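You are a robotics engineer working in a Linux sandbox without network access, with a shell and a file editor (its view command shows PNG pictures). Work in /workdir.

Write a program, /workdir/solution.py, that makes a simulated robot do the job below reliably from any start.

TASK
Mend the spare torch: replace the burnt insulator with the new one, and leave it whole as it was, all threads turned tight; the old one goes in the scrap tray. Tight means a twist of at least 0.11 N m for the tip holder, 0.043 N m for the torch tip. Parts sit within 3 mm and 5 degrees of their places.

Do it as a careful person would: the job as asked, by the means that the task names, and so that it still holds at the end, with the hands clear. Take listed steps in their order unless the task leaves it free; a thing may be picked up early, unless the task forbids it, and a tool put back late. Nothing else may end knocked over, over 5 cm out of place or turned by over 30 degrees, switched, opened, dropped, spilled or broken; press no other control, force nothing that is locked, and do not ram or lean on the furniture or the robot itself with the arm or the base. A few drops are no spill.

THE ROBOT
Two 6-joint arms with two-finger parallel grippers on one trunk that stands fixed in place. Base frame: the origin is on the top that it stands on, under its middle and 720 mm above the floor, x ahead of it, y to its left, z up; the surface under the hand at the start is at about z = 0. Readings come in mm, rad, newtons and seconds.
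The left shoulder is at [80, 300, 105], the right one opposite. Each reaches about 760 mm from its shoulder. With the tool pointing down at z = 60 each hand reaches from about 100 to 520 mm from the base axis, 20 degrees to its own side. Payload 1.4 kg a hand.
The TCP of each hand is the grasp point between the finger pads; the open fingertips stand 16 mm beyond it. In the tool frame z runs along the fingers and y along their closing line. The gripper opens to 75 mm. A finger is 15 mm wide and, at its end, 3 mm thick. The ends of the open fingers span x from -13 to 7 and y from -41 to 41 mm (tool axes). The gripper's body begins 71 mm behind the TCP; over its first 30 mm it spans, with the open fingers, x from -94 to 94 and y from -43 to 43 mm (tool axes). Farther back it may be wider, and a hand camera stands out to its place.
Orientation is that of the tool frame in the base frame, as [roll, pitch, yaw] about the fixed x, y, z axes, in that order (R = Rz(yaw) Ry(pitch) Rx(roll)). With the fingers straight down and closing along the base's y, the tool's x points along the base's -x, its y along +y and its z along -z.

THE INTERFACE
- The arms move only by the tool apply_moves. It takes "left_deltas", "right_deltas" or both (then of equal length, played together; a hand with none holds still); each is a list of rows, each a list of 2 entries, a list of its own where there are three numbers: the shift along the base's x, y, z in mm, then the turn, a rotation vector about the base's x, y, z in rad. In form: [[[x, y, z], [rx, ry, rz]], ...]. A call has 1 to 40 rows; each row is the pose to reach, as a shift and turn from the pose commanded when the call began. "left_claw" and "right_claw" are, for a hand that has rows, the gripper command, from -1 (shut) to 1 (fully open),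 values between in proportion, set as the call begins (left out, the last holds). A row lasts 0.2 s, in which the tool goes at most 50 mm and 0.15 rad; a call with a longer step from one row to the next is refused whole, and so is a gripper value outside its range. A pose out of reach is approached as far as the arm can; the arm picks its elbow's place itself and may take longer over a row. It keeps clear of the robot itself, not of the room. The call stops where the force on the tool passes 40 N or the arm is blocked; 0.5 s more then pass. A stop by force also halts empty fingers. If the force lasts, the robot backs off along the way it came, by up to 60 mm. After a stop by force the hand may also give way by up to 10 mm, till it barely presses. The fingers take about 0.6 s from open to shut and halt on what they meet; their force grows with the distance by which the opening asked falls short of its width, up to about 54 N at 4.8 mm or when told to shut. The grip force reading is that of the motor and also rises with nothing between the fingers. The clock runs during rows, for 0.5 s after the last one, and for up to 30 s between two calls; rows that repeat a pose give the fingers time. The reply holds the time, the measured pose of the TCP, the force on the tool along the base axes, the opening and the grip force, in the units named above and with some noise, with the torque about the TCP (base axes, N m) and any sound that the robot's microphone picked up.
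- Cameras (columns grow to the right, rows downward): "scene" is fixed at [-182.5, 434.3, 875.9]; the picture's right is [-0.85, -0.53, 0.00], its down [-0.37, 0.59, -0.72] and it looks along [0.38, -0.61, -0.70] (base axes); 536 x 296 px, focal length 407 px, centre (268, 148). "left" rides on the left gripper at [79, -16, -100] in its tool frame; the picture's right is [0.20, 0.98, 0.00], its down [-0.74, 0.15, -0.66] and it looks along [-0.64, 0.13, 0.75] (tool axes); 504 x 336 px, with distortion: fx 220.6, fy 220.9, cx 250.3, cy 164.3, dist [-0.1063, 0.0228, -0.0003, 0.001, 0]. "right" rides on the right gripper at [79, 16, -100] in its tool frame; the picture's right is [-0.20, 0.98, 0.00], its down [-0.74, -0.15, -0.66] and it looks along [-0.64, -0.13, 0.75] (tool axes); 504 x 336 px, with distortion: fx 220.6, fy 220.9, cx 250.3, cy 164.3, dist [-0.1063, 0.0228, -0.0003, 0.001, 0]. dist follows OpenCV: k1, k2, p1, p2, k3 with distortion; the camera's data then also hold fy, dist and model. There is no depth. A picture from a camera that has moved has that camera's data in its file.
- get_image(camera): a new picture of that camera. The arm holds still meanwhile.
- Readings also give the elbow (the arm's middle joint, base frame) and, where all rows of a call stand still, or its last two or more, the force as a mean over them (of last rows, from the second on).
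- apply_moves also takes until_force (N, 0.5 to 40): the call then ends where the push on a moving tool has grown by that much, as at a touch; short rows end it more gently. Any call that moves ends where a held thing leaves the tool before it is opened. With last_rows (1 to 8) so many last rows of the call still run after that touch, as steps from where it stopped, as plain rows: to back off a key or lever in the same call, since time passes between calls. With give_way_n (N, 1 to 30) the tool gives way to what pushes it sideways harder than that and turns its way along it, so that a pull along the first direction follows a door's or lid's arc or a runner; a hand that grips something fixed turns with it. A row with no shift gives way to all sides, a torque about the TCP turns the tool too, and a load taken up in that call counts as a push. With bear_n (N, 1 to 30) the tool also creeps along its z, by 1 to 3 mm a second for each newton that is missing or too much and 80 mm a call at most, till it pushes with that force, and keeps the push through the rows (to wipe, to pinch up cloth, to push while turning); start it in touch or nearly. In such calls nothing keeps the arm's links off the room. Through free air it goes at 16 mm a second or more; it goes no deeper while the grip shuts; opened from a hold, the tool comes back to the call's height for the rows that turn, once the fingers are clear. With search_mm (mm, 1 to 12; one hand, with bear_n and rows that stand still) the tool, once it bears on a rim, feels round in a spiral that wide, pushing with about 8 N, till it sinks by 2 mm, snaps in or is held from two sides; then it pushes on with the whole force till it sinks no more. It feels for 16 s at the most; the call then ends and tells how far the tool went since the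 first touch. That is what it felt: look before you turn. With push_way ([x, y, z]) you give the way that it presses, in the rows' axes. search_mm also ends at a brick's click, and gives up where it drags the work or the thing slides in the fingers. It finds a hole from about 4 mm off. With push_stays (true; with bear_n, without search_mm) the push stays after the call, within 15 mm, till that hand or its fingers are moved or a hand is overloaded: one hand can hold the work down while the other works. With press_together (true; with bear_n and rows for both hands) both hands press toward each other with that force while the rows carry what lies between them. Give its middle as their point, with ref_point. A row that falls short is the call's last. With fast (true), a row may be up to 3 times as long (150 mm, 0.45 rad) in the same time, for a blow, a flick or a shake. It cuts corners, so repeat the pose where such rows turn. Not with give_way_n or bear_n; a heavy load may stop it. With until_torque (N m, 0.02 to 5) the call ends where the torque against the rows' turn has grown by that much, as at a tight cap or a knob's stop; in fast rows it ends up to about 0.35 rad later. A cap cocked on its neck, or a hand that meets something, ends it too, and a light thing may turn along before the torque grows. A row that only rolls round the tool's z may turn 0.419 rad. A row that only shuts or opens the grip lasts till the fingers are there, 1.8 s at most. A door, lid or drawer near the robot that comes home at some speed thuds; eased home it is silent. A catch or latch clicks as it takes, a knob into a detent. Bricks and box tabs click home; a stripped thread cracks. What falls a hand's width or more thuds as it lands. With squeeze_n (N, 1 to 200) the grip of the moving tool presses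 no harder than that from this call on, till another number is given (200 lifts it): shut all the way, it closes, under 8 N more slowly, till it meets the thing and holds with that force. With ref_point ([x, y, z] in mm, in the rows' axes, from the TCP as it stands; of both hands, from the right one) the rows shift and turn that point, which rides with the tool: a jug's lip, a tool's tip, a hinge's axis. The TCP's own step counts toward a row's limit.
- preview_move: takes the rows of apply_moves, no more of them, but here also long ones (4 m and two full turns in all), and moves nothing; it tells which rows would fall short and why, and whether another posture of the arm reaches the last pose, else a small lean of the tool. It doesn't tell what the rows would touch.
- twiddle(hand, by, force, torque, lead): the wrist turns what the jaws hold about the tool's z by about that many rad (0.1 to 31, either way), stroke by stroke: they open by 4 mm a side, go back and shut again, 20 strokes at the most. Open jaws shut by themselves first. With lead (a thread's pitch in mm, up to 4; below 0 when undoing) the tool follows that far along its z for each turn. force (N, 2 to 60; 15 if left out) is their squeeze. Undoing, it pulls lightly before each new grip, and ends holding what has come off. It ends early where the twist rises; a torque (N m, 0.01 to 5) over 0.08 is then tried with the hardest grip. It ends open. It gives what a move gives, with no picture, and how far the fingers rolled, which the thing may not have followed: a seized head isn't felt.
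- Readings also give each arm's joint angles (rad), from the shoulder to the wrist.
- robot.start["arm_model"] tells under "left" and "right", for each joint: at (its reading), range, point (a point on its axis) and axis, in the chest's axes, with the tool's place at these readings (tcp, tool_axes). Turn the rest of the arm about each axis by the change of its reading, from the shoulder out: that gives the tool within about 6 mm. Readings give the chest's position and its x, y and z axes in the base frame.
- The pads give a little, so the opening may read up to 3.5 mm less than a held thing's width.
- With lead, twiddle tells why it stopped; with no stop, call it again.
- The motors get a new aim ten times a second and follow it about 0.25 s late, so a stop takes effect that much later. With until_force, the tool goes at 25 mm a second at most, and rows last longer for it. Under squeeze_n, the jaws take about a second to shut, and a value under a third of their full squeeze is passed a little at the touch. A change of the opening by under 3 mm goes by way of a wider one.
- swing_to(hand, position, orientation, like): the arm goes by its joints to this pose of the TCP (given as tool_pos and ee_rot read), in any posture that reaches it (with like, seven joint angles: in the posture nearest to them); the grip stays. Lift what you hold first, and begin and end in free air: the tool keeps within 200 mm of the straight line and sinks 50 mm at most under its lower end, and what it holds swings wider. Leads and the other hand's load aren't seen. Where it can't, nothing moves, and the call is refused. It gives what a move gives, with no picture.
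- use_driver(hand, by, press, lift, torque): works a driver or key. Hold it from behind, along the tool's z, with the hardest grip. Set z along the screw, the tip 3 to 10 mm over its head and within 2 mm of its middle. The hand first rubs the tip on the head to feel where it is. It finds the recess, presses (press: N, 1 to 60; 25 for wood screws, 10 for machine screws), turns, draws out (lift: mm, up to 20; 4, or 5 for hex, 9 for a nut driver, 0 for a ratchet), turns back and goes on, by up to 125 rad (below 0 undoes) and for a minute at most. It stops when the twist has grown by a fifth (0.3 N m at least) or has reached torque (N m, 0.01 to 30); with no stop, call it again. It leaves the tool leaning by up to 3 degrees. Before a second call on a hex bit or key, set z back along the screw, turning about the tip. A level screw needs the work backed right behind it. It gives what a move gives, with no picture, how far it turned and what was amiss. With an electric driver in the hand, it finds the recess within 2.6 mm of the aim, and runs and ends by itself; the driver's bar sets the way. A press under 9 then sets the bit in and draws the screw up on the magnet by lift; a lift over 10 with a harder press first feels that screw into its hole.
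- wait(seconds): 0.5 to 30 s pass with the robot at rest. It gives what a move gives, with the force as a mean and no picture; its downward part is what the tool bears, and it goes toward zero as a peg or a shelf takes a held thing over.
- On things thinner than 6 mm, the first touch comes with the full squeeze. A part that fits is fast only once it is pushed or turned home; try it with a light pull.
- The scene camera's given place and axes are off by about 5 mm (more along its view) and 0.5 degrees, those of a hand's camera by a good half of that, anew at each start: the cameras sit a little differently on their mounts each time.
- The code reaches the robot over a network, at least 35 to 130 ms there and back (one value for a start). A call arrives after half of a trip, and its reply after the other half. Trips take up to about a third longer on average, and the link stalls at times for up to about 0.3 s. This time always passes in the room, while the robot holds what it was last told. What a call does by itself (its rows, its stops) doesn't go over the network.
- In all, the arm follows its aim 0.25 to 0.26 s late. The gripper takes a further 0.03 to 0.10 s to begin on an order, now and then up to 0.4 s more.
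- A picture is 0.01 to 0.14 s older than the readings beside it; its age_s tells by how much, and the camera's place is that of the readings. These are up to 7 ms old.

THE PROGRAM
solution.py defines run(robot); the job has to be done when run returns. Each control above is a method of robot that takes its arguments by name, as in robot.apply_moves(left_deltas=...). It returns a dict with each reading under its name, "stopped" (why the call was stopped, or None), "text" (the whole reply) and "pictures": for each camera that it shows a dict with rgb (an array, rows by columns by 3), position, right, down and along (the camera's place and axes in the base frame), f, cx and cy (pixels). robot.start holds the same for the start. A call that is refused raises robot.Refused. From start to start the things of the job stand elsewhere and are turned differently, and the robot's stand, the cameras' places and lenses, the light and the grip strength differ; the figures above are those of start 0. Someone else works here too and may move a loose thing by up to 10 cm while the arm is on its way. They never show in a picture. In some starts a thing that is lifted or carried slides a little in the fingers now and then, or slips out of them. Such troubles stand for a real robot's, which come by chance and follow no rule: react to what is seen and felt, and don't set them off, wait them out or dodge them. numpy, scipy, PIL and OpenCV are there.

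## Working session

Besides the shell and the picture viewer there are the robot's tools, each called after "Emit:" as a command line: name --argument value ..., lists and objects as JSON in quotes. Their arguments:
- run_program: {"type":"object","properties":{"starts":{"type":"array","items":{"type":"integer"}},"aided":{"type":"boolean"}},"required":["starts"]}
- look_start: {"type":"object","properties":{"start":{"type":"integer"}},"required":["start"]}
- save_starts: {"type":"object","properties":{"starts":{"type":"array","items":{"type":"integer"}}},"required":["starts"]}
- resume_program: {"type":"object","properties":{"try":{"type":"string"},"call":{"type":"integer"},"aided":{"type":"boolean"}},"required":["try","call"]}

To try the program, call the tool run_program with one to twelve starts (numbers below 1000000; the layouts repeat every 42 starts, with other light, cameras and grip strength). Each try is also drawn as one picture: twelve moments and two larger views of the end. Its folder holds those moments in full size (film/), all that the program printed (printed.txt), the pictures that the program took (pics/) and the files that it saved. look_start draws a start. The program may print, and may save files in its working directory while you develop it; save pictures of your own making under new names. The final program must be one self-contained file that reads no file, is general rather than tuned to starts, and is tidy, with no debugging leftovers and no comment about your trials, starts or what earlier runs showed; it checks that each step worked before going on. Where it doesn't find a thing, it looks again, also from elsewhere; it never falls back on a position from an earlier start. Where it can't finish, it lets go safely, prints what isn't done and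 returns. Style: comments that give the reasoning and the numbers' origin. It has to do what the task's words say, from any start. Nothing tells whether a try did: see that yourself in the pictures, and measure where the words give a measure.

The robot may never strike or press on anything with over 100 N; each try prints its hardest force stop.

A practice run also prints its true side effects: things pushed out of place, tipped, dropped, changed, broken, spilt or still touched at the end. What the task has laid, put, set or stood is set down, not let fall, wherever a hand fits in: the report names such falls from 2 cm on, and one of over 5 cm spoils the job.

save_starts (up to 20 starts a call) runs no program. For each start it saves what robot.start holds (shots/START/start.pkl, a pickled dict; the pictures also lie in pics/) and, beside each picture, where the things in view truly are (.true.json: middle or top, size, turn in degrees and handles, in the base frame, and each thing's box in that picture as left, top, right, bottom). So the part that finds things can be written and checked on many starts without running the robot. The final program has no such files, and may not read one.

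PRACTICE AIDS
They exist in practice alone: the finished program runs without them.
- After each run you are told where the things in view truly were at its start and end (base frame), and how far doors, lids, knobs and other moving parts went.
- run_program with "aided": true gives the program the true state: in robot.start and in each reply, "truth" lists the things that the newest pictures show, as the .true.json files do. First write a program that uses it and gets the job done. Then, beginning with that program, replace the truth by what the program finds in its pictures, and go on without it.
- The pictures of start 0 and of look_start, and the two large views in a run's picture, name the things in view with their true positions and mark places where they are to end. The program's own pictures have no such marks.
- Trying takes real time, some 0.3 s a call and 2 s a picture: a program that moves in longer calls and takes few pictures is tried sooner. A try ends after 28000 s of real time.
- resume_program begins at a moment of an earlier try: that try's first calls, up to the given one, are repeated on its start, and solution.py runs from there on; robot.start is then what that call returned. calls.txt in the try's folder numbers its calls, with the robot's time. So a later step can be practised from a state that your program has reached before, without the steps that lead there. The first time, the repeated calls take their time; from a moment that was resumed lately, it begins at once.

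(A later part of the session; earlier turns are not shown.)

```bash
                break
            count = int(np.abs(last - first).max() / 0.06) + 1
            across = [first + (last - first) * i / count for i in range(count + 1)]
            clearance = min(room.clearance(carry(hand.pose_at(joints), points)) for joints in across)
            if clearance > best[0]:
                best = clearance, ends, across
            if clearance >= 9:
                break
        clearance, ends, across = best
        if not clearance:
            raise Trouble(f'the {hand.side} hand has no free way to {target[:3, 3].round()}')
        note('travel', target[:3, 3] - self.bench.torch[:3, 3], 'clear', clearance, 'at', ends[0][2, 3], ends[1][2, 3])  #DEV
        up = hand.line(here, ends[0], 20) + across[:1] * 2
        hand.follow(up + across + across[-1:] * 2 + hand.line(ends[1], target, 20))

    def hover(self, part, low):
        """The pose over a grip at which the fingertips are above all that stands there."""
        floor = STEM_TOP if self.bench.on_torch(part.place) else 30
        return raised(low, max(carry(part.place, part.corners)[:, 2].max(), floor) + 28 - low[2, 3])

    def line_up(self, part, yaw, hold):
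        """Bring the open fingers round a part, looking again until they are right."""
        hand = self.hand
        for _ in range(6):
            hand.go(tool_for(part.place, yaw, hold))
            view = self.observe()
            if not self.bench.on_torch(part.place) and not self.locate(view, part, part.place, 6):
                break
            error = gap(hand.pose, tool_for(part.place, yaw, hold))
            note('  off by', error * [1, 1, 1, 57, 57, 57])  #DEV
            if norm(error[:2]) < 2 and abs(error[2]) < 1.5 and norm(error[3:5]) < 0.02:
                return view
        raise Trouble(f'the fingers could not be set round the {part.name}')

    def reach_round(self, part, yaw, hold):
        """Go over a part, make sure that it is still there, and lower the open fingers round it."""
        hand, planned = self.hand, part.place
        hand.open_to(part.width + SPARE_OPENING)
        self.travel(self.hover(part, tool_for(planned, yaw, hold)))
        view = self.observe()
        if not self.bench.on_torch(planned):
            if not self.locate(view, part, planned, 15):
                part.place, part.last_at = None, planned[:3, 3]
                self.spot(view, part)
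            if part.place is None or norm(gap(planned, part.place)[:2]) > 10:
                raise Trouble(f'the {part.name} is not where it was')
        hand.go(self.hover(part, tool_for(part.place, yaw, hold)), within=3, tries=1)
        return self.line_up(part, yaw, hold)

    def pinch(self, part, yaw):
        """Shut the fingers on a part.  Returns its pose in the tool frame."""
        hand = self.hand
        hand.shut(part.squeeze)
        hand.relax()
        note('  shut', hand.opening, hand.reply[hand.side + '_grasp_force'])  #DEV
        if not hand.grips(part):
            raise Trouble(f'the fingers did not get hold of the {part.name}')
        # The pads centre the part between them.
        hold = inv(hand.pose) @ pose(part.place[:3, 3]) @ spin(yaw)
        return pose(hold[:3, 3] * [1, 0, 1], pointing_down(0, np.arctan2(hold[0, 2], -hold[2, 2])).T @ np.eye(3)) if False else pose(hold[:3, 3] * [1, 0, 1], pointing_down(0, -np.arctan2(hold[0, 2], -hold[2, 2])).T)

    def lift(self, part, hold):
        """Raise a pinched part clear of where it stood."""
        hand = self.hand
        clear = part.place[2, 3] + self.rise(part, part.place) + 4
        hand.part, hand.hold, hand.first_hold, part.place = part, hold, hold, None
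        hand.follow(hand.line(hand.pose, raised(hand.pose, clear - self.foot()[2]), 5))
        self.check_hold(self.observe())

    def foot(self):
        """Where the foot of the held part is."""
        return (self.hand.pose @ self.hand.hold)[:3, 3]

    def get_ready(self, hand):
        """Change to a hand, and have it learn from the torch where it truly is."""
        self.use(hand)
        if not hand.sightings and not any(self.sweep(lookouts) for lookouts in self.SWEEPS):
            raise Trouble(f'the {hand.side} camera does not show the torch')

    def take(self, part, plan):
        note('TAKE', part.name)  #DEV
        self.get_ready(plan.hand)
        self.reach_round(part, plan.yaw, plan.hold)
        self.lift(part, self.pinch(part, plan.yaw))

    def fetch(self, part, goal, hands, leans=LEANS):
        """Take a part, held so that it can be put at a goal; if need be by way of a better spot."""
        if part.place is None:
            self.find(part)
        plan = self.plan(part, goal, hands, leans)
        for hand in [] if plan else self.hands:
            spot = self.parking_place(part, {hand, self.nearest_hand(goal)})
            relay = self.plan(part, spot, [hand])
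            if relay:
                self.take(part, relay)
                self.set_down(spot)
                plan = self.plan(part, goal, hands, leans)
                break
        if not plan:
            raise Trouble(f'neither hand has a way to move the {part.name}')
        self.take(part, plan)

    def bring(self, place, yaw=None):
        """Carry the held part to just over a place.  Returns the hand's yaw and a picture there."""
        hand, part = self.hand, self.hand.part
        if yaw is None:
            yaws = self.yaws(hand, part, hand.hold, place, self.room(part, place))
            if not yaws:
                raise Trouble(f'the {hand.side} hand has no way to put the {part.name} down')
            yaw = max(yaws)[1]
        self.travel(tool_for(raised(place, self.rise(part, place) + 8), yaw, hand.hold))
        view = self.observe()
        self.check_hold(view)
        return yaw, view

    def lower(self, place, yaw):
        """Aim the held part 5 mm below a place: the touch is certain, and the arm presses 4 N."""
        hand = self.hand
        hand.follow(hand.line(hand.pose, tool_for(raised(place, -5), yaw, hand.hold), 2.5),
                    free=False)
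        note('  lowered', self.foot() - place[:3, 3], hand.reply[hand.side + '_contact_force'], hand.reply[hand.side + '_moment'])  #DEV
        return self.foot()[2] - place[2, 3]

    def let_go(self, part):
        """Open the fingers and raise them over the part."""
        hand = self.hand
        hand.relax()
        hand.part = None
        hand.open_to(part.width + SPARE_OPENING)
        hand.go(self.hover(part, hand.pose), tries=1)

    def set_down(self, place, yaw=None):
        """Stand the held part at a place; with a yaw, it has been brought there already."""
        hand, part = self.hand, self.hand.part
        note('SET DOWN', part.name)  #DEV
        if yaw is None:
            yaw, _ = self.bring(place)
        if self.lower(place, yaw) > 5:
            self.bench.block(place[:3, 3])
            raise Trouble(f'something is in the way of setting the {part.name} down')
        part.place = pose([*self.foot()[:2], place[2, 3]])
        self.let_go(part)
        if not self.locate(self.observe(), part, part.place, 6):
            part.place, part.last_at = None, place[:3, 3]
            raise Trouble(f'the {part.name} does not stand where it was set down')

    def centre(self, height, yaw):
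        """Hold the part over the torch's axis, looking again until it is within 1 mm of it."""
        hand, place = self.hand, self.bench.seat(height)
        for _ in range(5):
            hand.go(tool_for(place, yaw, hand.hold), within=1.0, tries=2)
            self.check_hold(self.observe())
            note('  off by', gap(hand.pose, tool_for(place, yaw, hand.hold)) * [1, 1, 1, 57, 57, 57])  #DEV
            if norm(self.foot()[:2] - place[:2, 3]) < 1:
                break

    def put_on(self, seat, yaw=None):
        """Slip the held part over the torch's stem, down to a height, and press it there lightly."""
        hand, part, place = self.hand, self.hand.part, self.bench.seat(seat)
        note('PUT ON', part.name)  #DEV
        yaw, _ = self.bring(place, yaw)
        top = seat + self.rise(part, place)
        if top > part.rim + 5:
            self.centre(top, yaw)
        for _ in range(5):
            self.centre(part.rim + 4, yaw)
            self.lower(self.bench.seat(max(part.rim - 5, seat)), yaw)
            if self.foot()[2] < part.rim - 2:
                return self.lower(place, yaw) if seat < part.rim - 5 else self.foot()[2] - seat
        raise Trouble(f'the {part.name} does not go onto the torch')

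    def arc(self, angle, climb=0.0, step=0.11):
        """Joint angles that turn the hand about the torch's axis."""
        axis, here, count = self.bench.seat(0), self.hand.pose, int(abs(angle) / step) + 1
        return [self.hand.joints_near(raised(axis @ spin(angle * i / count) @ inv(axis) @ here,
                                             climb * i / count)) for i in range(1, count + 1)]

    def wind_back(self, part, yaw):
        """Let go of a part on the torch, turn the hand to a yaw and line it up there."""
        hand = self.hand
        hand.relax()
        hand.open_to(part.width + SPARE_OPENING)
        bearing = hand.bearing(self.bench.torch[:3, 3])
        swing = np.arctan2(-hand.pose[0, 1], hand.pose[1, 1]) - bearing
        hand.follow(self.arc(yaw - bearing - ((swing + np.pi) % (2 * np.pi) - np.pi)))
        return self.line_up(part, yaw, holding(part, 0))

    def unscrew(self):
        """Turn the tip holder stroke by stroke, until a light pull takes it off its stud."""
        hand, part = self.hand, self.holder
        first, last = self.stroke(part)
        lead = PITCH * (last - first) / (2 * np.pi)
        view = self.reach_round(part, first, holding(part, 0))
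        for _ in range(int(2 * (THREAD_START - part.seat) / lead)):
            part.place = self.bench.seat(self.height_on_torch(view, part))
            hold, before = self.pinch(part, first), hand.pose[2, 3]
            # Aiming 3 mm high pulls with 2 N as it turns; the 6 mm after that are the test.
            path = self.arc(last - first, lead + 3)
            end = hand.pose_at(path[-1])
            hand.follow(path + hand.line(end, raised(end, 6), 3), free=False)
            note('  turned', hand.opening, hand.reply[hand.side + '_moment'], hand.reply[hand.side + '_contact_force'], 'rose', hand.pose[2, 3] - before)  #DEV
            if hand.pose[2, 3] - before > lead + 4.5:
                return self.lift(part, hold)
            view = self.wind_back(part, first)
        raise Trouble('the tip holder does not come off')

    def twist(self, part, angle, torque, step):
        """Turn a pinched part clockwise, bearing on it lightly.  Returns whether it took the torque."""
        hand = self.hand
        path = self.arc(-angle, -PITCH * angle / (2 * np.pi) - 3, step)
        before = hand.pose  #DEV
        stopped = hand.follow(path, free=False, until_torque=torque)
        note('  twisted', gap(before, hand.pose) * [1, 1, 1, 57, 57, 57], hand.opening, hand.reply[hand.side + '_moment'], hand.reply[hand.side + '_contact_force'], stopped)  #DEV
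        return stopped is not None

    # The steps.  Each can be begun again after a mishap.

    def lay_aside(self, part):
        hand = self.nearest_hand(self.bench.torch)
        if part.place is None:
            self.find(part)
        if self.bench.on_torch(part.place):
            self.get_ready(hand)
            if part is self.holder:
                self.unscrew()
            else:
                self.fetch(part, self.parking_place(part, [hand]), [hand])
            self.set_down(self.parking_place(part, [self.hand]))

    def scrap(self):
        bench = self.bench
        self.fetch(self.burnt, raised(bench.tray, TRAY_FLOOR), self.hands)
        planned = bench.tray
        yaw, view = self.bring(raised(planned, TRAY_FLOOR))
        if not self.spot_tray(view):
            bench.tray = None
        if bench.tray is None or norm(gap(planned, bench.tray)[:2]) > 12:
            raise Trouble('the scrap tray is not where it was')
        self.set_down(raised(planned, TRAY_FLOOR), yaw)

    def fit_ring(self, part):
        self.fetch(part, self.bench.seat(part.seat), self.hands)
        if self.put_on(part.seat) > 3:
            raise Trouble(f'the {part.name} does not go down to its seat')
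        part.place = self.bench.seat(part.seat)
        self.let_go(part)
        self.height_on_torch(self.observe(), part)

    def fit_holder(self):
        part, bench = self.holder, self.bench
        self.fetch(part, bench.seat(THREAD_START), [self.nearest_hand(bench.torch)], leans=[0])
        first, last = self.stroke(part)
        self.put_on(THREAD_START, last)
        part.place, self.hand.part = bench.seat(THREAD_START), None
        self.hand.relax()
        for _ in range(int(2 * (THREAD_START - part.seat) / PITCH * 2 * np.pi / (last - first))):
            stopped = self.twist(part, last - first, 0.25, 0.11)
            part.place = bench.seat(self.height_on_torch(self.wind_back(part, last), part))
            self.pinch(part, last)
            if stopped and part.place[2, 3] < part.seat + 1 and self.twist(part, 0.5, 0.25, 0.03):
                part.place = bench.seat(part.seat)
                return self.let_go(part)
        raise Trouble('the tip holder does not turn tight')

    def try_tip(self):
        part = self.tip
        part.place = self.bench.seat(part.seat)
        first, last = self.stroke(part)
        yaw = (first + last) / 2 + np.pi / 6
        self.reach_round(part, yaw, holding(part, 0))
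        for _ in range(12):
            self.pinch(part, yaw)
            if self.twist(part, np.pi / 3, 0.1, 0.03):
                return self.let_go(part)
            self.wind_back(part, yaw)
        raise Trouble('the torch tip does not turn tight')

    def fit_nozzle(self):
        part, bench = self.nozzle, self.bench
        self.fetch(part, bench.seat(part.seat), [self.nearest_hand(bench.torch)])
        hand = self.hand
        self.put_on(part.seat)
        for force in 14, 5, 5:
            hand.press(force)
            note('  pressed', self.foot() - bench.torch[:3, 3], hand.reply[hand.side + '_contact_force'], hand.reply[hand.side + '_moment'])  #DEV
            if 'snap' in hand.reply['text']:
                break
        else:
            raise Trouble('the nozzle does not snap on')
        part.place = bench.seat(part.seat)
        self.let_go(part)
        self.height_on_torch(self.observe(), part)

    def steps(self):
        return [('finding the things', self.survey),
                ('taking the nozzle off', lambda: self.lay_aside(self.nozzle)),
                ('taking the tip holder off', lambda: self.lay_aside(self.holder)),
                ('taking the gas diffuser off', lambda: self.lay_aside(self.diffuser)),
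                ('scrapping the burnt insulator', self.scrap),
                ('fitting the new insulator', lambda: self.fit_ring(self.new)),
                ('fitting the gas diffuser', lambda: self.fit_ring(self.diffuser)),
                ('screwing the tip holder tight', self.fit_holder),
                ('making sure that the tip is tight', self.try_tip),
                ('fitting the nozzle', self.fit_nozzle),
                ('clearing the hands', self.stow)]

    def recover(self):
        """After a mishap: get the hand empty and up."""
        hand, part = self.hand, self.hand.part
        if part and not hand.grips(part):
            part.last_at, hand.part = self.foot(), None
        hand.relax()
        if not hand.part:
            hand.open_to(45)
        hand.go(raised(hand.pose, max(170 - hand.pose[2, 3], 0)), tries=1)
        self.observe()  #DEV
        if hand.part:
            self.set_down(self.parking_place(part, [hand]))


def run(robot):
    job = Job(robot)
    steps = job.steps()
    first = resume(job)  #DEV
    for index, (name, step) in enumerate(steps):
        if index < first: continue  #DEV
        checkpoint(job, index, name)  #DEV
        for _ in range(3):
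            try:
                step()
                break
            except Trouble as trouble:
                print(f'Trouble in {name}: {trouble}.')
                job.recover()
        else:
            print('Not done:', ', '.join(name for name, _ in steps[index:]))
            return
    print('The torch is mended.')
E
python - <<'E'
def sub(f,a,b,n=1):
    s=open(f).read(); assert a in s,(f,a); open(f,'w').write(s.replace(a,b,n))
sub('/workdir/src/f_job.py','''        return pose(hold[:3, 3] * [1, 0, 1], pointing_down(0, np.arctan2(hold[0, 2], -hold[2, 2])).T @ np.eye(3)) if False else pose(hold[:3, 3] * [1, 0, 1], pointing_down(0, -np.arctan2(hold[0, 2], -hold[2, 2])).T)
''','''        lean = np.arctan2(-hold[0, 2], -hold[2, 2])
        return pose(hold[:3, 3] * [1, 0, 1], pointing_down(0, lean).T)
''')
sub('/workdir/src/e_bench.py','''    def relief(self''','''    def block(self, point):
        """Something unknown stands here."""
        self.heights[self.distance(point) < 40] = 60

    def relief(self''')
E
cat > src/z_dev.py <<'E'


# ---- development harness
import pickle, traceback, os, json, copy, time
np.set_printoptions(linewidth=200, precision=2, suppress=True)
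DEV = None
def note(*a):
    print(f'[{len(DEV.log):4d}]', *[f'{x:.2f}' if isinstance(x, (float, np.floating)) else (np.array(x) if isinstance(x, tuple) else x) for x in a], flush=True)
def extra(r):
    return [l for l in r['text'].split('\n') if not l.startswith(('left_', 'right_', 'chest', 'clock', 'truth')) and 'allow a turn' not in l]
def pack(r):
    r = dict(r)
    if r.get('pictures'):
        r['pictures'] = {k: {**p, 'rgb': cv2.imencode('.png', np.asarray(p['rgb']))[1]} for k, p in r['pictures'].items()}
    return r
def unpack(r):
    r = dict(r)
    if r.get('pictures'):
        r['pictures'] = {k: {**p, 'rgb': cv2.imdecode(p['rgb'], 1)} for k, p in r['pictures'].items()}
    return r
class EndOfLog(BaseException): pass
def checkpoint(job, index, name):
    note('STEP', index, name, 'cpu', time.process_time())
    parts = list(job.bench.parts)
    hands = [{k: (parts.index(v) if isinstance(v, Part) else v) for k, v in h.__dict__.items() if k not in ('robot', 'chain', 'reply')} for h in job.hands]
    DEV.states[index] = copy.deepcopy(dict(call=len(DEV.log), hands=hands, hand=job.hands.index(job.hand), parts=[{k: getattr(p, k) for k in ('place', 'last_at')} for p in parts],
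        bench={k: v for k, v in job.bench.__dict__.items() if k not in ('parts', 'cells')}))
def resume(job):
    if DEV.step is None: return 0
    s = copy.deepcopy(DEV.states[DEV.step])
    for h, d in zip(job.hands, s['hands']):
        h.__dict__.update(d); h.part = None if h.part is None else job.bench.parts[h.part]
    job.hand = job.hands[s['hand']]
    for p, d in zip(job.bench.parts, s['parts']): p.__dict__.update(d)
    job.bench.__dict__.update(s['bench'])
    return DEV.step
class Dev:
    """replay = (folder, step, calls): state from that step's checkpoint, logged replies up to that call, then the robot"""
    def __init__(s, robot, replay=None):
        s._r = robot; s.log = []; s.old = []; s.states = {}; s.step = None
        s.Refused = robot.Refused if robot else type('Refused', (Exception,), {})
        if replay:
            start, old, s.states = pickle.load(open(f'/workdir/{replay[0]}/log.pkl', 'rb'))
            s.step = replay[1]; first = s.states[s.step]['call']
            s.start, s.old, s.log = unpack(start), old[:max(replay[2], first)], old[:first]
        else: s.start = robot.start
    def __getattr__(s, n):
        def g(**k):
            if len(s.log) < len(s.old):
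                name, _, r = s.old[len(s.log)]
                if name != n: raise EndOfLog(f'replay differs at {len(s.log)}: {name} / {n}')
                r = unpack(r)
            elif s._r is None: raise EndOfLog('end of log')
            else: r = getattr(s._r, n)(**k)
            s.log.append((n, k, pack(r)))
            if n == 'get_image' and r.get('truth'):
                print('         truth', '; '.join(f"{t['name']} {t['centre']}" + (f" tilt {t['tilt']}" if t.get('tilt') else '') for t in r['truth'] if 'centre' in t and t['name'] not in ('leaflet',)))
            if 'heard' in r.get('text', ''): print(f'[{len(s.log):4d}]', [l for l in extra(r) if 'heard' in l])
            return r
        return g
_run = run
def run(robot, replay=None):
    global DEV
    DEV = Dev(robot, replay or REPLAY)
    try: _run(DEV)
    except EndOfLog as e: print(e)
    except Exception: print(traceback.format_exc())
    finally:
        if robot: pickle.dump((pack(DEV.start), DEV.log, DEV.states), open('log.pkl', 'wb'))
E
cat > build.py <<'E'
import sys,glob,re,pickle
# build.py final [out] | dev [run folder, step [, calls]] | off
mode=sys.argv[1]
src=''.join(open(f).read() for f in sorted(glob.glob('/workdir/src/[a-y]_*.py')))
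if mode=='final':
    src=''.join(l for l in src.splitlines(True) if not l.rstrip().endswith('#DEV'))
    out=sys.argv[2] if len(sys.argv)>2 else '/workdir/solution.py'
else:
    replay=None
    if len(sys.argv)>3:
        replay=(sys.argv[2],int(sys.argv[3]),int(sys.argv[4]) if len(sys.argv)>4 else 0)
        print('resume at call',max(replay[2],pickle.load(open(replay[0]+'/log.pkl','rb'))[2][replay[1]]['call']))
    src+=open('/workdir/src/z_dev.py').read()+'REPLAY = %r\n'%(replay,)
    open('/workdir/my/devsol.py','w').write(src)
    out='/workdir/solution.py' if mode=='dev' else None
if out: open(out,'w').write(src)
compile(src,'s','exec'); print(len(src.splitlines()),'lines')
E
python - <<'E'
s=open('/workdir/my/rp.py').read()
s=s.replace("def replay(folder,n=10**6,quiet=True):","def replay(folder,step=0,n=10**6,quiet=True):").replace("devsol.run(None,(folder,n))","devsol.run(None,(folder,step,n))")
s=s.replace("replay(sys.argv[1],int(sys.argv[2]) if len(sys.argv)>2 else 10**6,quiet=False)","replay(sys.argv[1],int(sys.argv[2]),int(sys.argv[3]) if len(sys.argv)>3 else 10**6,quiet=False)")
open('/workdir/my/rp.py','w').write(s)
E
python build.py dev; python -m pyflakes solution.py 2>&1 | head; python - <<'E'
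import sys; sys.path.insert(0,'/workdir/my')
from devsol import *
p=torch_parts()[0]
for lean in (0.3,):
    h=holding(p,lean); l=np.arctan2(-h[0,2],-h[2,2]); print(l, np.abs(pointing_down(0,l).T-h[:3,:3]).max())
E
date
```

```text
1484 lines
python3.13: No module named pyflakes
0.30000000000000004 3.3306690738754696e-16
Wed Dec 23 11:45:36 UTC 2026
```

Emit:
run_program --starts '[0,5,9]' --aided true

```text
start 0: the program ran to its end; ended at 295 s after 134 calls; force stops 0; side effects: tn burnt is still touched; picture: runs/020_start0/film.png
truly, at the start (base frame, mm): new insulator middle [201.0, -18.0, 6.0], turned 84.0 degrees; torch nozzle middle [215.0, -155.0, 94.0], turned -90.0 degrees; scrap tray top [299.0, -83.0, 4.0], turned -68.0 degrees; leaflet middle [532.0, -235.0, 133.0], turned -91.0 degrees; scrap tray middle [299.0, -83.0, 14.0], turned -68.0 degrees
truly, at the end (base frame, mm): new insulator middle [201.0, -18.0, 6.0], turned 84.0 degrees; tip holder middle [233.0, -398.0, 11.0], turned 172.0 degrees; torch nozzle middle [294.0, -272.0, 44.0], turned -129.0 degrees; burnt insulator middle [299.0, -82.0, 51.0], turned -113.0 degrees; scrap tray top [299.0, -83.0, 4.0], turned -68.0 degrees; scrap tray middle [299.0, -83.0, 14.0], turned -68.0 degrees; leaflet middle [532.0, -235.0, 133.0], turned -91.0 degrees
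 121]   seen no plate 0.00 0
[ 121]   locate gas diffuser [ -12.16 -369.43    0.  ] 0.98 112
[ 121] STEP 4 scrapping the burnt insulator cpu 8.06
[ 121] plan burnt insulator ('right', np.float64(6.0), 'lean', np.float64(-0.0), 'swing', np.float64(0.0))
[ 121] TAKE burnt insulator
[ 122] travel [  0.   0. 128.] clear 9 at 96.04 128.00
         truth new insulator [201.0, -18.0, 6.0]; tip holder [233.0, -398.0, 11.0]; torch nozzle [294.0, -272.0, 44.0]; burnt insulator [215.0, -155.0, 68.0]; scrap tray [299.0, -83.0, 14.0]
[ 125]   seen [ 1.04 -0.8   0.09  0.02 -0.08 -0.36] 0.97 345 at [  0.64  -4.53 127.33]
      go [-0.6  4.5  0.7] -> [-1.6 -2.  -2.5 -0.6  0.5 -0.1]
      go [ -1.6  -2.  -49. ] -> [ 0.6 -0.5 -0.9 -0.1  0.2  0.2]
         truth new insulator [201.0, -18.0, 6.0]; torch nozzle [294.0, -272.0, 44.0]; burnt insulator [215.0, -155.0, 68.0]; scrap tray [299.0, -83.0, 14.0]
[ 128]   seen [-0.27 -0.73  0.04 -0.09  0.25  0.05] 0.95 391 at [-0.88 -0.26 82.45]
[ 128]   off by [ 0.88  0.26 -0.95 -0.03 -0.07  0.15]
[ 130]   shut 19.60 26.60
         truth new insulator [201.0, -18.0, 6.0]; torch nozzle [294.0, -272.0, 44.0]; burnt insulator [216.0, -154.0, 112.0]; scrap tray [299.0, -83.0, 14.0]
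[ 132]   seen [-0.51  1.16  0.24  0.09 -0.16  0.25] 0.97 360 at [  0.4    0.49 125.72]
[ 132]   held burnt insulator [-0.6   0.77  0.29] 0.66 87 | slid [-0.98  0.51 -2.6 ] 0.45 88 opening 19.60
[ 132] travel [78.78 78.39 62.03] clear 9 at 132.03 132.03
         truth new insulator [201.0, -18.0, 6.0]; torch nozzle [294.0, -272.0, 44.0]; burnt insulator [299.0, -82.0, 51.0] tilt 1; scrap tray [299.0, -83.0, 14.0]
Traceback (most recent call last):
  File "solution.py", line 1479, in run
    try: _run(DEV)
         ~~~~^^^^^
  File "solution.py", line 1406, in run
    step()
    ~~~~^^
  File "solution.py", line 1310, in scrap
    yaw, view = self.bring(raised(planned, TRAY_FLOOR))
                ~~~~~~~~~~^^^^^^^^^^^^^^^^^^^^^^^^^^^^^
  File "solution.py", line 1188, in bring
    view = self.observe()
  File "solution.py", line 798, in observe
    fit = view.fit(TORCH_BASE, bench.torch, about, [2, 2, 2, .012, .012, .012], hidden)
  File "solution.py", line 336, in fit
    points, normals, keys = self.outline(shape, fitted)
                            ~~~~~~~~~~~~^^^^^^^^^^^^^^^
  File "solution.py", line 284, in outline
    back = ((ends[side] - along) / lengths[side])[:, None]
             ~~~~^^^^^^
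IndexError: index 6 is out of bounds for axis 0 with size 6

start 5: the program ran to its end; ended at 359 s after 164 calls; force stops 0; side effects: none; picture: runs/020_start5/film.png
truly, at the start (base frame, mm): new insulator middle [125.0, -48.0, 6.0], turned 66.0 degrees; torch nozzle middle [215.0, -55.0, 94.0], turned -90.0 degrees; scrap tray top [195.0, 105.0, 4.0], turned -56.0 degrees; scrap tray middle [195.0, 105.0, 14.0], turned -56.0 degrees; leaflet middle [483.0, 3.0, 133.0], turned -75.0 degrees
truly, at the end (base frame, mm): new insulator middle [125.0, -48.0, 6.0], turned 66.0 degrees; gas diffuser middle [232.0, -390.0, 9.0], turned -174.0 degrees; burnt insulator middle [198.0, 109.0, 10.0], turned -72.0 degrees; scrap tray top [195.0, 105.0, 4.0], turned -56.0 degrees; scrap tray middle [195.0, 105.0, 14.0], turned -56.0 degrees; leaflet middle [483.0, 3.0, 133.0], turned -75.0 degrees
 -1.  -0.3 -0.   0.2]
         truth new insulator [125.0, -48.0, 6.0]; tip holder [307.0, -136.0, 11.0]; torch tip [307.0, -136.0, 31.0]; torch nozzle [323.0, -278.0, 44.0]; burnt insulator [215.0, -55.0, 68.0]; scrap tray [195.0, 105.0, 14.0]
[ 153]   seen [ 0.15 -0.08  0.32 -0.16 -0.07  0.09] 0.99 376 at [ 0.39 -1.03 82.72]
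[ 153]   off by [-0.91  0.18 -1.27 -0.11  0.02  0.15]
[ 155]   shut 19.80 22.60
         truth new insulator [125.0, -48.0, 6.0]; tip holder [307.0, -136.0, 11.0]; torch tip [307.0, -136.0, 31.0]; torch nozzle [323.0, -278.0, 44.0]; burnt insulator [217.0, -56.0, 111.0] tilt 1; scrap tray [195.0, 105.0, 14.0]
[ 157]   seen [-0.9   0.84 -0.59  0.19 -0.06  0.15] 1.00 327 at [  1.22  -1.74 124.64]
[ 157]   held burnt insulator [-0.84  0.92 -0.07] 0.67 89 | slid [-2.38  2.75 -1.42] 0.72 90 opening 19.80
[ 157] travel [-28.63 162.64  63.26] clear 9 at 133.26 133.26
         truth new insulator [125.0, -48.0, 6.0]; torch nozzle [323.0, -278.0, 44.0]; burnt insulator [195.0, 110.0, 50.0] tilt 1; scrap tray [195.0, 105.0, 14.0]
[ 159]   seen no plate 1.00 21
[ 159]   held burnt insulator [-0.79  0.89  0.06] 0.62 89 | slid [-2.64  3.08 -1.45] 0.64 90 opening 19.80
[ 159] tray? [-25.85 163.52   1.67] 0.66 332
[ 159] SET DOWN burnt insulator
[ 160]   lowered [1.99 0.84 0.63] [-1.1, -0.2, 6.1] [-0.01, 0.02, -0.02]
      go [ 0.   0.  31.7] -> [-0.1  0.6  1.2  0.5 -0.1  0. ]
         truth new insulator [125.0, -48.0, 6.0]; torch nozzle [323.0, -278.0, 44.0]; burnt insulator [198.0, 109.0, 10.0]; scrap tray [195.0, 105.0, 14.0]
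Traceback (most recent call last):
  File "solution.py", line 1479, in run
    try: _run(DEV)
         ~~~~^^^^^
  File "solution.py", line 1406, in run
    step()
    ~~~~^^
  File "solution.py", line 1315, in scrap
    self.set_down(raised(planned, TRAY_FLOOR), yaw)
    ~~~~~~~~~~~~~^^^^^^^^^^^^^^^^^^^^^^^^^^^^^^^^^^
  File "solution.py", line 1219, in set_down
    if not self.locate(self.observe(), part, part.place, 6):
                       ~~~~~~~~~~~~^^
  File "solution.py", line 798, in observe
    fit = view.fit(TORCH_BASE, bench.torch, about, [2, 2, 2, .012, .012, .012], hidden)
  File "solution.py", line 336, in fit
    points, normals, keys = self.outline(shape, fitted)
                            ~~~~~~~~~~~~^^^^^^^^^^^^^^^
  File "solution.py", line 284, in outline
    back = ((ends[side] - along) / lengths[side])[:, None]
             ~~~~^^^^^^
IndexError: index 40 is out of bounds for axis 0 with size 40

start 9: the program ran to its end; ended at 500 s after 281 calls; force stops 0; side effects: none; picture: runs/020_start9/film.png
truly, at the start (base frame, mm): new insulator middle [62.0, 88.0, 6.0], turned 68.0 degrees; torch nozzle middle [165.0, -5.0, 94.0], turned -90.0 degrees; scrap tray top [228.0, 171.0, 4.0], turned 80.0 degrees; leaflet middle [516.0, -127.0, 133.0], turned -85.0 degrees; scrap tray middle [228.0, 171.0, 14.0], turned 80.0 degrees
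truly, at the end (base frame, mm): new insulator middle [62.0, 88.0, 6.0], turned 68.0 degrees; gas diffuser middle [247.0, 293.0, 9.0], turned -18.0 degrees; tip holder middle [339.0, 196.0, 11.0], turned 74.0 degrees; torch tip middle [339.0, 196.0, 31.0], turned 74.0 degrees; torch nozzle middle [280.0, 67.0, 44.0], turned -66.0 degrees; burnt insulator middle [231.0, 177.0, 10.0], turned -27.0 degrees; scrap tray top [228.0, 171.0, 4.0], turned 80.0 degrees; scrap tray middle [228.0, 171.0, 14.0], turned 80.0 degrees; leaflet middle [516.0, -127.0, 133.0], turned -85.0 degrees
or
[ 264]   lowered [ 0.26 -2.11 -0.88] [0.7, -0.2, 6.4] [0.09, -0.05, -0.01]
      go [ 0.   0.  34.5] -> [ 3.2 -2.1  2.5 -1.  -1.4  0. ]
         truth new insulator [62.0, 88.0, 6.0]; gas diffuser [247.0, 293.0, 9.0]; tip holder [339.0, 196.0, 11.0]; torch tip [339.0, 196.0, 31.0]; torch nozzle [280.0, 67.0, 44.0]; burnt insulator [231.0, 177.0, 10.0]; scrap tray [228.0, 171.0, 14.0]
[ 268]   seen [ 0.5  -1.75 -0.64  0.3   0.01  0.41] 0.70 125 at [ 68.64 180.58  54.85]
[ 268]   locate burnt insulator [ 70.65 179.37   4.  ] 0.79 108
[ 268] STEP 5 fitting the new insulator cpu 18.11
[ 268] plan new insulator ('left', np.float64(12.4), 'lean', np.float64(-0.0), 'swing', np.float64(0.65))
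[ 268] TAKE new insulator
Trouble in fitting the new insulator: the left hand has no free way to [ 77. 105.  58.].
      go [  0.    0.  114.9] -> [-2.6  1.4  1.3  2.7  4.2 -0. ]
         truth new insulator [62.0, 88.0, 6.0]; gas diffuser [247.0, 293.0, 9.0]; tip holder [339.0, 196.0, 11.0]; torch tip [339.0, 196.0, 31.0]; torch nozzle [280.0, 67.0, 44.0]; burnt insulator [231.0, 177.0, 10.0]; scrap tray [228.0, 171.0, 14.0]
[ 273]   seen [-1.07  1.67  0.34 -0.14  0.26 -0.31] 0.88 189 at [ 70.61 180.49 169.08]
[ 273] plan new insulator ('left', np.float64(12.4), 'lean', np.float64(-0.0), 'swing', np.float64(0.65))
[ 273] TAKE new insulator
Trouble in fitting the new insulator: the left hand has no free way to [ 77. 105.  58.].
         truth new insulator [62.0, 88.0, 6.0]; gas diffuser [247.0, 293.0, 9.0]; tip holder [339.0, 196.0, 11.0]; torch tip [339.0, 196.0, 31.0]; torch nozzle [280.0, 67.0, 44.0]; burnt insulator [231.0, 177.0, 10.0]; scrap tray [228.0, 171.0, 14.0]
[ 277]   seen [ 0.41  0.59  0.18 -0.08 -0.15  0.25] 0.88 185 at [ 70.98 180.24 169.56]
[ 277] plan new insulator ('left', np.float64(12.4), 'lean', np.float64(-0.0), 'swing', np.float64(0.65))
[ 277] TAKE new insulator
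Trouble in fitting the new insulator: the left hand has no free way to [ 77. 105.  58.].
         truth new insulator [62.0, 88.0, 6.0]; gas diffuser [247.0, 293.0, 9.0]; tip holder [339.0, 196.0, 11.0]; torch tip [339.0, 196.0, 31.0]; torch nozzle [280.0, 67.0, 44.0]; burnt insulator [231.0, 177.0, 10.0]; scrap tray [228.0, 171.0, 14.0]
[ 281]   seen [-0.06  0.14 -0.   -0.04 -0.04  0.  ] 0.89 187 at [ 70.92 180.27 169.65]
Not done: fitting the new insulator, fitting the gas diffuser, screwing the tip holder tight, making sure that the tip is tight, fitting the nozzle, clearing the hands
```

```bash
cd /workdir; ls runs | tail -3
```

```text
020_start0
020_start5
020_start9
```

```bash
cd /workdir; cat > my/pr.sh <<'E'
#!/bin/bash
grep -vE "^ +truth|  seen|  go |plate\?" runs/$1/printed.txt | sed 's/np.float64//g' | cut -c1-${2:-200}
E
chmod +x my/pr.sh; my/pr.sh 020_start0 | head -90; my/pr.sh 020_start9 | grep -vE "off by|locate" | head -120
```

```text
[   0] STEP 0 finding the things cpu 0.44
[   7] lag right [ 5.03  7.76 15.65 11.85  8.65 10.41]
[   9] mount [ 79.27  13.11 -99.9 ] 0.98 116
[  23] tray? [80.09 78.9  -1.35] 0.73 132
[  23]   locate new insulator [-23.5  137.13   0.  ] 0.80 49
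[  23] STEP 1 taking the nozzle off cpu 2.40
[  23] park nozzle [ 285. -282.] 61.73 125.35 142.39
[  23] plan nozzle ('right', (7.0), 'lean', (-0.1), 'swing', (0.0))
[  23] TAKE nozzle
[  24] travel [ -0.72  -0.69 166.  ] clear 9 at 190.61 166.00
[  28]   off by [ 0.03  0.96 -0.4   0.08  0.24  0.34]
[  30]   shut 28.30 31.00
[  31] ['heard: pop']
[  32]   held nozzle [-0.41  0.44 -0.2 ] 1.00 45 | slid [8.4  9.96 6.19] 0.52 83 opening 28.30
[  32] park nozzle [ 285. -282.] 61.73 125.35 142.39
[  32] SET DOWN nozzle
[  32] travel [  86.76 -111.28   64.04] clear 9 at 179.04 179.04
[  34]   held nozzle [-0.2  -0.07 -0.01] 0.77 44 | slid [-0.17  3.62 12.2 ] 0.69 48 opening 28.30
[  35]   lowered [-1.18 -1.05  1.32] [0.0, 0.7, 6.2] [-0.04, -0.08, 0.01]
[  39]   locate nozzle [  88.48 -112.35    0.  ] 0.86 184
[  39] STEP 2 taking the tip holder off cpu 4.19
[  39] stroke 240.00 -0.07
[  40] travel [  0.   0. 166.] clear 9 at 155.24 166.00
[  47]   off by [-0.1  -0.56  0.14 -0.18 -0.28 -0.03]
[  47]   height tip holder [-0.    0.15 91.79] 0.66 140
[  49]   shut 18.50 41.90
[  51]   turned 18.50 [0.02, -0.15, -0.02] [2.2, -1.5, -12.0] rose 1.59
[  57]   off by [ 0.32  0.07  0.12 -0.32 -0.19 -0.49]
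[  57]   height tip holder [ 0.36  0.51 93.01] 0.73 142
[  59]   shut 18.50 42.60
[  61]   turned 18.50 [0.2, -0.25, 0.02] [0.8, -1.2, -10.8] rose 1.33
[  67]   off by [-0.01  0.66 -1.23  0.04  0.66 -0.09]
[  67]   height tip holder [-0.11  0.22 93.79] 0.61 140
[  69]   shut 18.50 41.60
[  71]   turned 18.20 [0.22, -0.32, -0.02] [0.5, -1.0, -11.5] rose 1.73
[  78]   off by [ 0.02 -0.38 -0.02 -0.06 -0.13 -0.08]
[  78]   height tip holder [ 0.05  0.06 94.34] 0.59 141
[  80]   shut 17.80 41.70
[  82]   turned 16.40 [0.09, -0.22, -0.07] [-0.5, -0.7, -12.3] rose 1.14
[  88]   off by [ 1.48 -0.39  0.19 -0.01 -0.15 -0.33]
[  88]   height tip holder [ 0.16 -0.04 94.96] 0.57 141
[  90]   shut 16.40 38.30
[  92]   turned 16.40 [-0.01, 0.0, 0.02] [-0.7, 0.1, -1.4] rose 7.73
[  94]   held tip holder [ 0.22  0.09 -0.28] 0.78 69 | slid [ 3.31  8.78 11.53] 0.49 98 opening 16.40
[  94] park tip holder [ 231. -414.] 73.73 125.86 141.24
[  94] SET DOWN tip holder
[  94] travel [  35.69 -243.53   57.95] clear 15 at 142.95 142.95
[  97]   held tip holder [-0.07  0.03 -0.68] 0.68 68 | slid [-3.64  6.51  1.01] 0.57 81 opening 16.40
[  98]   lowered [-0.49  0.66  1.11] [0.7, -0.9, 10.7] [-0.08, -0.02, -0.01]
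[ 102]   locate tip holder [  33.91 -241.83    0.  ] 0.91 97
[ 102] STEP 3 taking the gas diffuser off cpu 6.95
[ 102] park gas diffuser [ 183. -540.] 125.27 125.27 135.63
[ 102] plan gas diffuser ('right', (15.0), 'lean', (-0.0), 'swing', (0.0))
[ 102] TAKE gas diffuser
[ 103] travel [  0.   0. 128.] clear 9 at 97.71 128.00
[ 109]   off by [-0.09 -0.44 -0.15  0.13  0.06 -0.29]
[ 111]   shut 19.60 26.50
[ 113]   held gas diffuser [ 0.35  0.37 -0.23] 0.47 90 | slid [-3.94 -9.89  2.71] 0.35 82 opening 19.90
[ 113] park gas diffuser [ 183. -540.] 125.27 125.27 135.63
[ 113] SET DOWN gas diffuser
[ 113] travel [ -12.76 -369.45   59.35] clear 15 at 144.35 144.35
[ 116]   held gas diffuser [0.91 0.97 0.03] 0.77 93 | slid [-0.21  3.05  0.74] 0.80 94 opening 19.60
[ 117]   lowered [0.43 0.37 3.45] [-0.8, -0.1, 9.1] [-0.08, -0.03, -0.04]
[ 121]   locate gas diffuser [ -12.16 -369.43    0.  ] 0.98 112
[ 121] STEP 4 scrapping the burnt insulator cpu 8.06
[ 121] plan burnt insulator ('right', (6.0), 'lean', (-0.0), 'swing', (0.0))
[ 121] TAKE burnt insulator
[ 122] travel [  0.   0. 128.] clear 9 at 96.04 128.00
[ 128]   off by [ 0.88  0.26 -0.95 -0.03 -0.07  0.15]
[ 130]   shut 19.60 26.60
[ 132]   held burnt insulator [-0.6   0.77  0.29] 0.66 87 | slid [-0.98  0.51 -2.6 ] 0.45 88 opening 19.60
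[ 132] travel [78.78 78.39 62.03] clear 9 at 132.03 132.03
Traceback (most recent call last):
  File "solution.py", line 1479, in run
    try: _run(DEV)
         ~~~~^^^^^
  File "solution.py", line 1406, in run
    step()
    ~~~~^^
  File "solution.py", line 1310, in scrap
    yaw, view = self.bring(raised(planned, TRAY_FLOOR))
                ~~~~~~~~~~^^^^^^^^^^^^^^^^^^^^^^^^^^^^^
  File "solution.py", line 1188, in bring
    view = self.observe()
  File "solution.py", line 798, in observe
    fit = view.fit(TORCH_BASE, bench.torch, about, [2, 2, 2, .012, .012, .012], hidden)
  File "solution.py", line 336, in fit
    points, normals, keys = self.outline(shape, fitted)
                            ~~~~~~~~~~~~^^^^^^^^^^^^^^^
  File "solution.py", line 284, in outline
[   0] STEP 0 finding the things cpu 0.44
[   7] lag right [ 4.09 11.31 15.5  13.57  8.2   7.93]
[   9] mount [ 79.6   14.5  -99.89] 0.99 115
[  23] tray? [ 71.22 181.89  -3.28] 0.93 73
[  23] STEP 1 taking the nozzle off cpu 3.10
[  23] travel [ -57.6  -171.04  160.  ] clear 15 at 189.36 160.00
[  29] lag left [ 7.79  8.08 13.94 17.06 11.66  9.46]
[  31] mount [ 79.11 -15.43 -97.24] 0.81 118
[  43] park nozzle [297.  72.] 53.95 113.36 136.24
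[  43] plan nozzle ('left', (7.0), 'lean', (-0.1), 'swing', (0.0))
[  43] TAKE nozzle
[  44] travel [ -0.37   0.93 166.  ] clear 9 at 189.73 166.00
[  53]   shut 28.30 31.60
[  54] ['heard: pop']
[  55]   held nozzle [-0.17  0.3  -0.3 ] 0.98 50 | slid [-2.94  7.65  4.94] 0.54 56 opening 28.30
[  55] park nozzle [294.  78.] 53.95 117.47 136.52
[  55] SET DOWN nozzle
[  55] travel [117.88  68.87  64.3 ] clear 9 at 179.30 179.30
[  57]   held nozzle [-0.22  0.26 -0.18] 0.96 50 | slid [-1.17  7.17 14.03] 0.61 57 opening 28.30
[  58]   lowered [ 0.75  1.34 -0.67] [-0.9, -0.7, 5.3] [-0.01, -0.07, -0.01]
[  62] STEP 2 taking the tip holder off cpu 6.91
[  62] stroke 120.00 0.84
[  63] travel [  0.   0. 166.] clear 9 at 168.50 168.50
[  70]   height tip holder [-0.53 -0.33 91.73] 0.70 145
[  72]   shut 18.50 42.20
[  73]   turned 16.40 [-0.7, -0.15, -0.03] [-1.6, 2.6, -8.5] rose 0.89
[  91]   height tip holder [-1.06 -0.11 91.57] 0.65 143
[  93]   shut 16.60 39.60
[  94]   turned 16.90 [-0.58, -0.14, -0.04] [-1.7, 2.4, -6.2] rose 0.68
[ 101]   height tip holder [-1.04  0.1  92.02] 0.65 142
[ 103]   shut 16.60 38.80
[ 104]   turned 16.60 [-0.36, 0.06, -0.02] [-0.5, 1.0, -7.5] rose 0.95
[ 111]   height tip holder [-1.06  0.18 92.38] 0.60 144
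[ 113]   shut 16.40 39.70
[ 114]   turned 16.40 [-0.29, 0.08, -0.05] [-1.0, 0.4, -6.3] rose 1.14
[ 125]   height tip holder [-0.93 -0.06 92.86] 0.67 143
[ 127]   shut 16.60 39.70
[ 128]   turned 16.60 [-0.56, -0.06, -0.03] [-1.1, 1.1, -7.2] rose 0.84
[ 139]   height tip holder [-1.02 -0.27 93.06] 0.61 145
[ 141]   shut 16.40 40.00
[ 142]   turned 16.40 [-0.47, -0.16, -0.05] [-0.4, 0.1, -6.8] rose 0.74
[ 153]   height tip holder [-1.06 -0.44 93.61] 0.60 141
[ 155]   shut 16.60 39.10
[ 156]   turned 16.60 [-0.48, -0.03, -0.03] [-0.7, 1.5, -9.7] rose 0.63
[ 167]   height tip holder [-0.64 -0.42 94.02] 0.58 144
[ 169]   shut 16.40 39.70
[ 170]   turned 16.40 [-0.43, 0.02, -0.04] [-0.8, 0.7, -4.9] rose 0.88
[ 177]   height tip holder [-0.72 -0.21 94.79] 0.60 143
[ 179]   shut 16.60 39.90
[ 180]   turned 16.90 [-0.66, -0.18, -0.02] [-0.9, 1.0, -7.5] rose 1.14
[ 191]   height tip holder [-1.02 -0.46 95.05] 0.60 144
[ 193]   shut 16.40 38.70
[ 194]   turned 16.40 [-0.06, 0.04, -0.03] [0.6, 0.3, -2.2] rose 0.76
[ 213]   height tip holder [-0.96 -0.35 94.68] 0.63 143
[ 215]   shut 16.40 39.50
[ 216]   turned 16.40 [-0.05, 0.02, -0.01] [0.5, 0.1, -2.0] rose 8.28
[ 218]   held tip holder [-0.36 -0.85 -0.3 ] 0.75 76 | slid [-1.94  3.4   6.51] 0.36 89 opening 16.40
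[ 218] park tip holder [357. 207.] 58.73 125.22 144.10
[ 218] SET DOWN tip holder
[ 218] travel [181.79 197.6   59.97] clear 9 at 131.66 129.97
[ 221]   held tip holder [-0.4  -1.08 -0.41] 0.59 76 | slid [-5.83  9.07  0.74] 0.33 90 opening 16.40
[ 222]   lowered [ 0.17 -1.02 -1.28] [1.1, 0.1, 3.8] [0.02, -0.01, -0.04]
[ 226] STEP 3 taking the gas diffuser off cpu 13.04
[ 226] park gas diffuser [267. 309.] 62.95 124.77 135.39
[ 226] plan gas diffuser ('left', (15.0), 'lean', (-0.0), 'swing', (0.0))
[ 226] TAKE gas diffuser
[ 227] travel [  0.   0. 128.] clear 9 at 110.75 128.00
[ 240]   shut 19.80 27.00
[ 242]   held gas diffuser [-0.07  0.29  0.46] 0.64 86 | slid [-0.6   1.51  1.88] 0.69 87 opening 19.80
[ 242] park gas diffuser [267. 309.] 62.95 124.77 135.39
[ 242] SET DOWN gas diffuser
[ 242] travel [ 90.29 299.87  58.73] clear 9 at 130.13 98.73
[ 244]   held gas diffuser [-0.04 -0.18  0.02] 0.67 86 | slid [-0.48  0.59  0.24] 0.73 86 opening 19.80
[ 245]   lowered [ 0.51 -2.35  0.71] [0.1, 1.2, 10.4] [0.06, 0.02, 0.05]
[ 249] STEP 4 scrapping the burnt insulator cpu 14.29
[ 249] plan burnt insulator ('left', (7.4), 'lean', (-0.0), 'swing', (0.0))
[ 249] TAKE burnt insulator
[ 250] travel [  0.   0. 128.] clear 9 at 56.18 128.00
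[ 259]   shut 20.00 26.50
[ 261]   held burnt insulator [-0.57  0.78  0.04] 0.60 89 | slid [ 1.7  -1.16 14.44] 0.52 83 opening 20.00
[ 261] travel [ 71.34 181.88  61.96] clear 9 at 131.96 131.96
[ 263]   held burnt insulator [-0.62  0.87 -0.1 ] 0.58 89 | slid [-0.6  -1.1  -5.28] 0.51 86 opening 20.00
[ 263] tray? [ 70.1  174.77  -0.25] 0.74 334
[ 263] SET DOWN burnt insulator
[ 264]   lowered [ 0.26 -2.11 -0.88] [0.7, -0.2, 6.4] [0.09, -0.05, -0.01]
[ 268] STEP 5 fitting the new insulator cpu 18.11
[ 268] plan new insulator ('left', (12.4), 'lean', (-0.0), 'swing', (0.65))
[ 268] TAKE new insulator
Trouble in fitting the new insulator: the left hand has no free way to [ 77. 105.  58.].
[ 273] plan new insulator ('left', (12.4), 'lean', (-0.0), 'swing', (0.65))
[ 273] TAKE new insulator
Trouble in fitting the new insulator: the left hand has no free way to [ 77. 105.  58.].
[ 277] plan new insulator ('left', (12.4), 'lean', (-0.0), 'swing', (0.65))
[ 277] TAKE new insulator
Trouble in fitting the new insulator: the left hand has no free way to [ 77. 105.  58.].
Not done: fitting the new insulator, fitting the gas diffuser, screwing the tip holder tight, making sure that the tip is tight, fitting the nozzle, clearing the hands
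```

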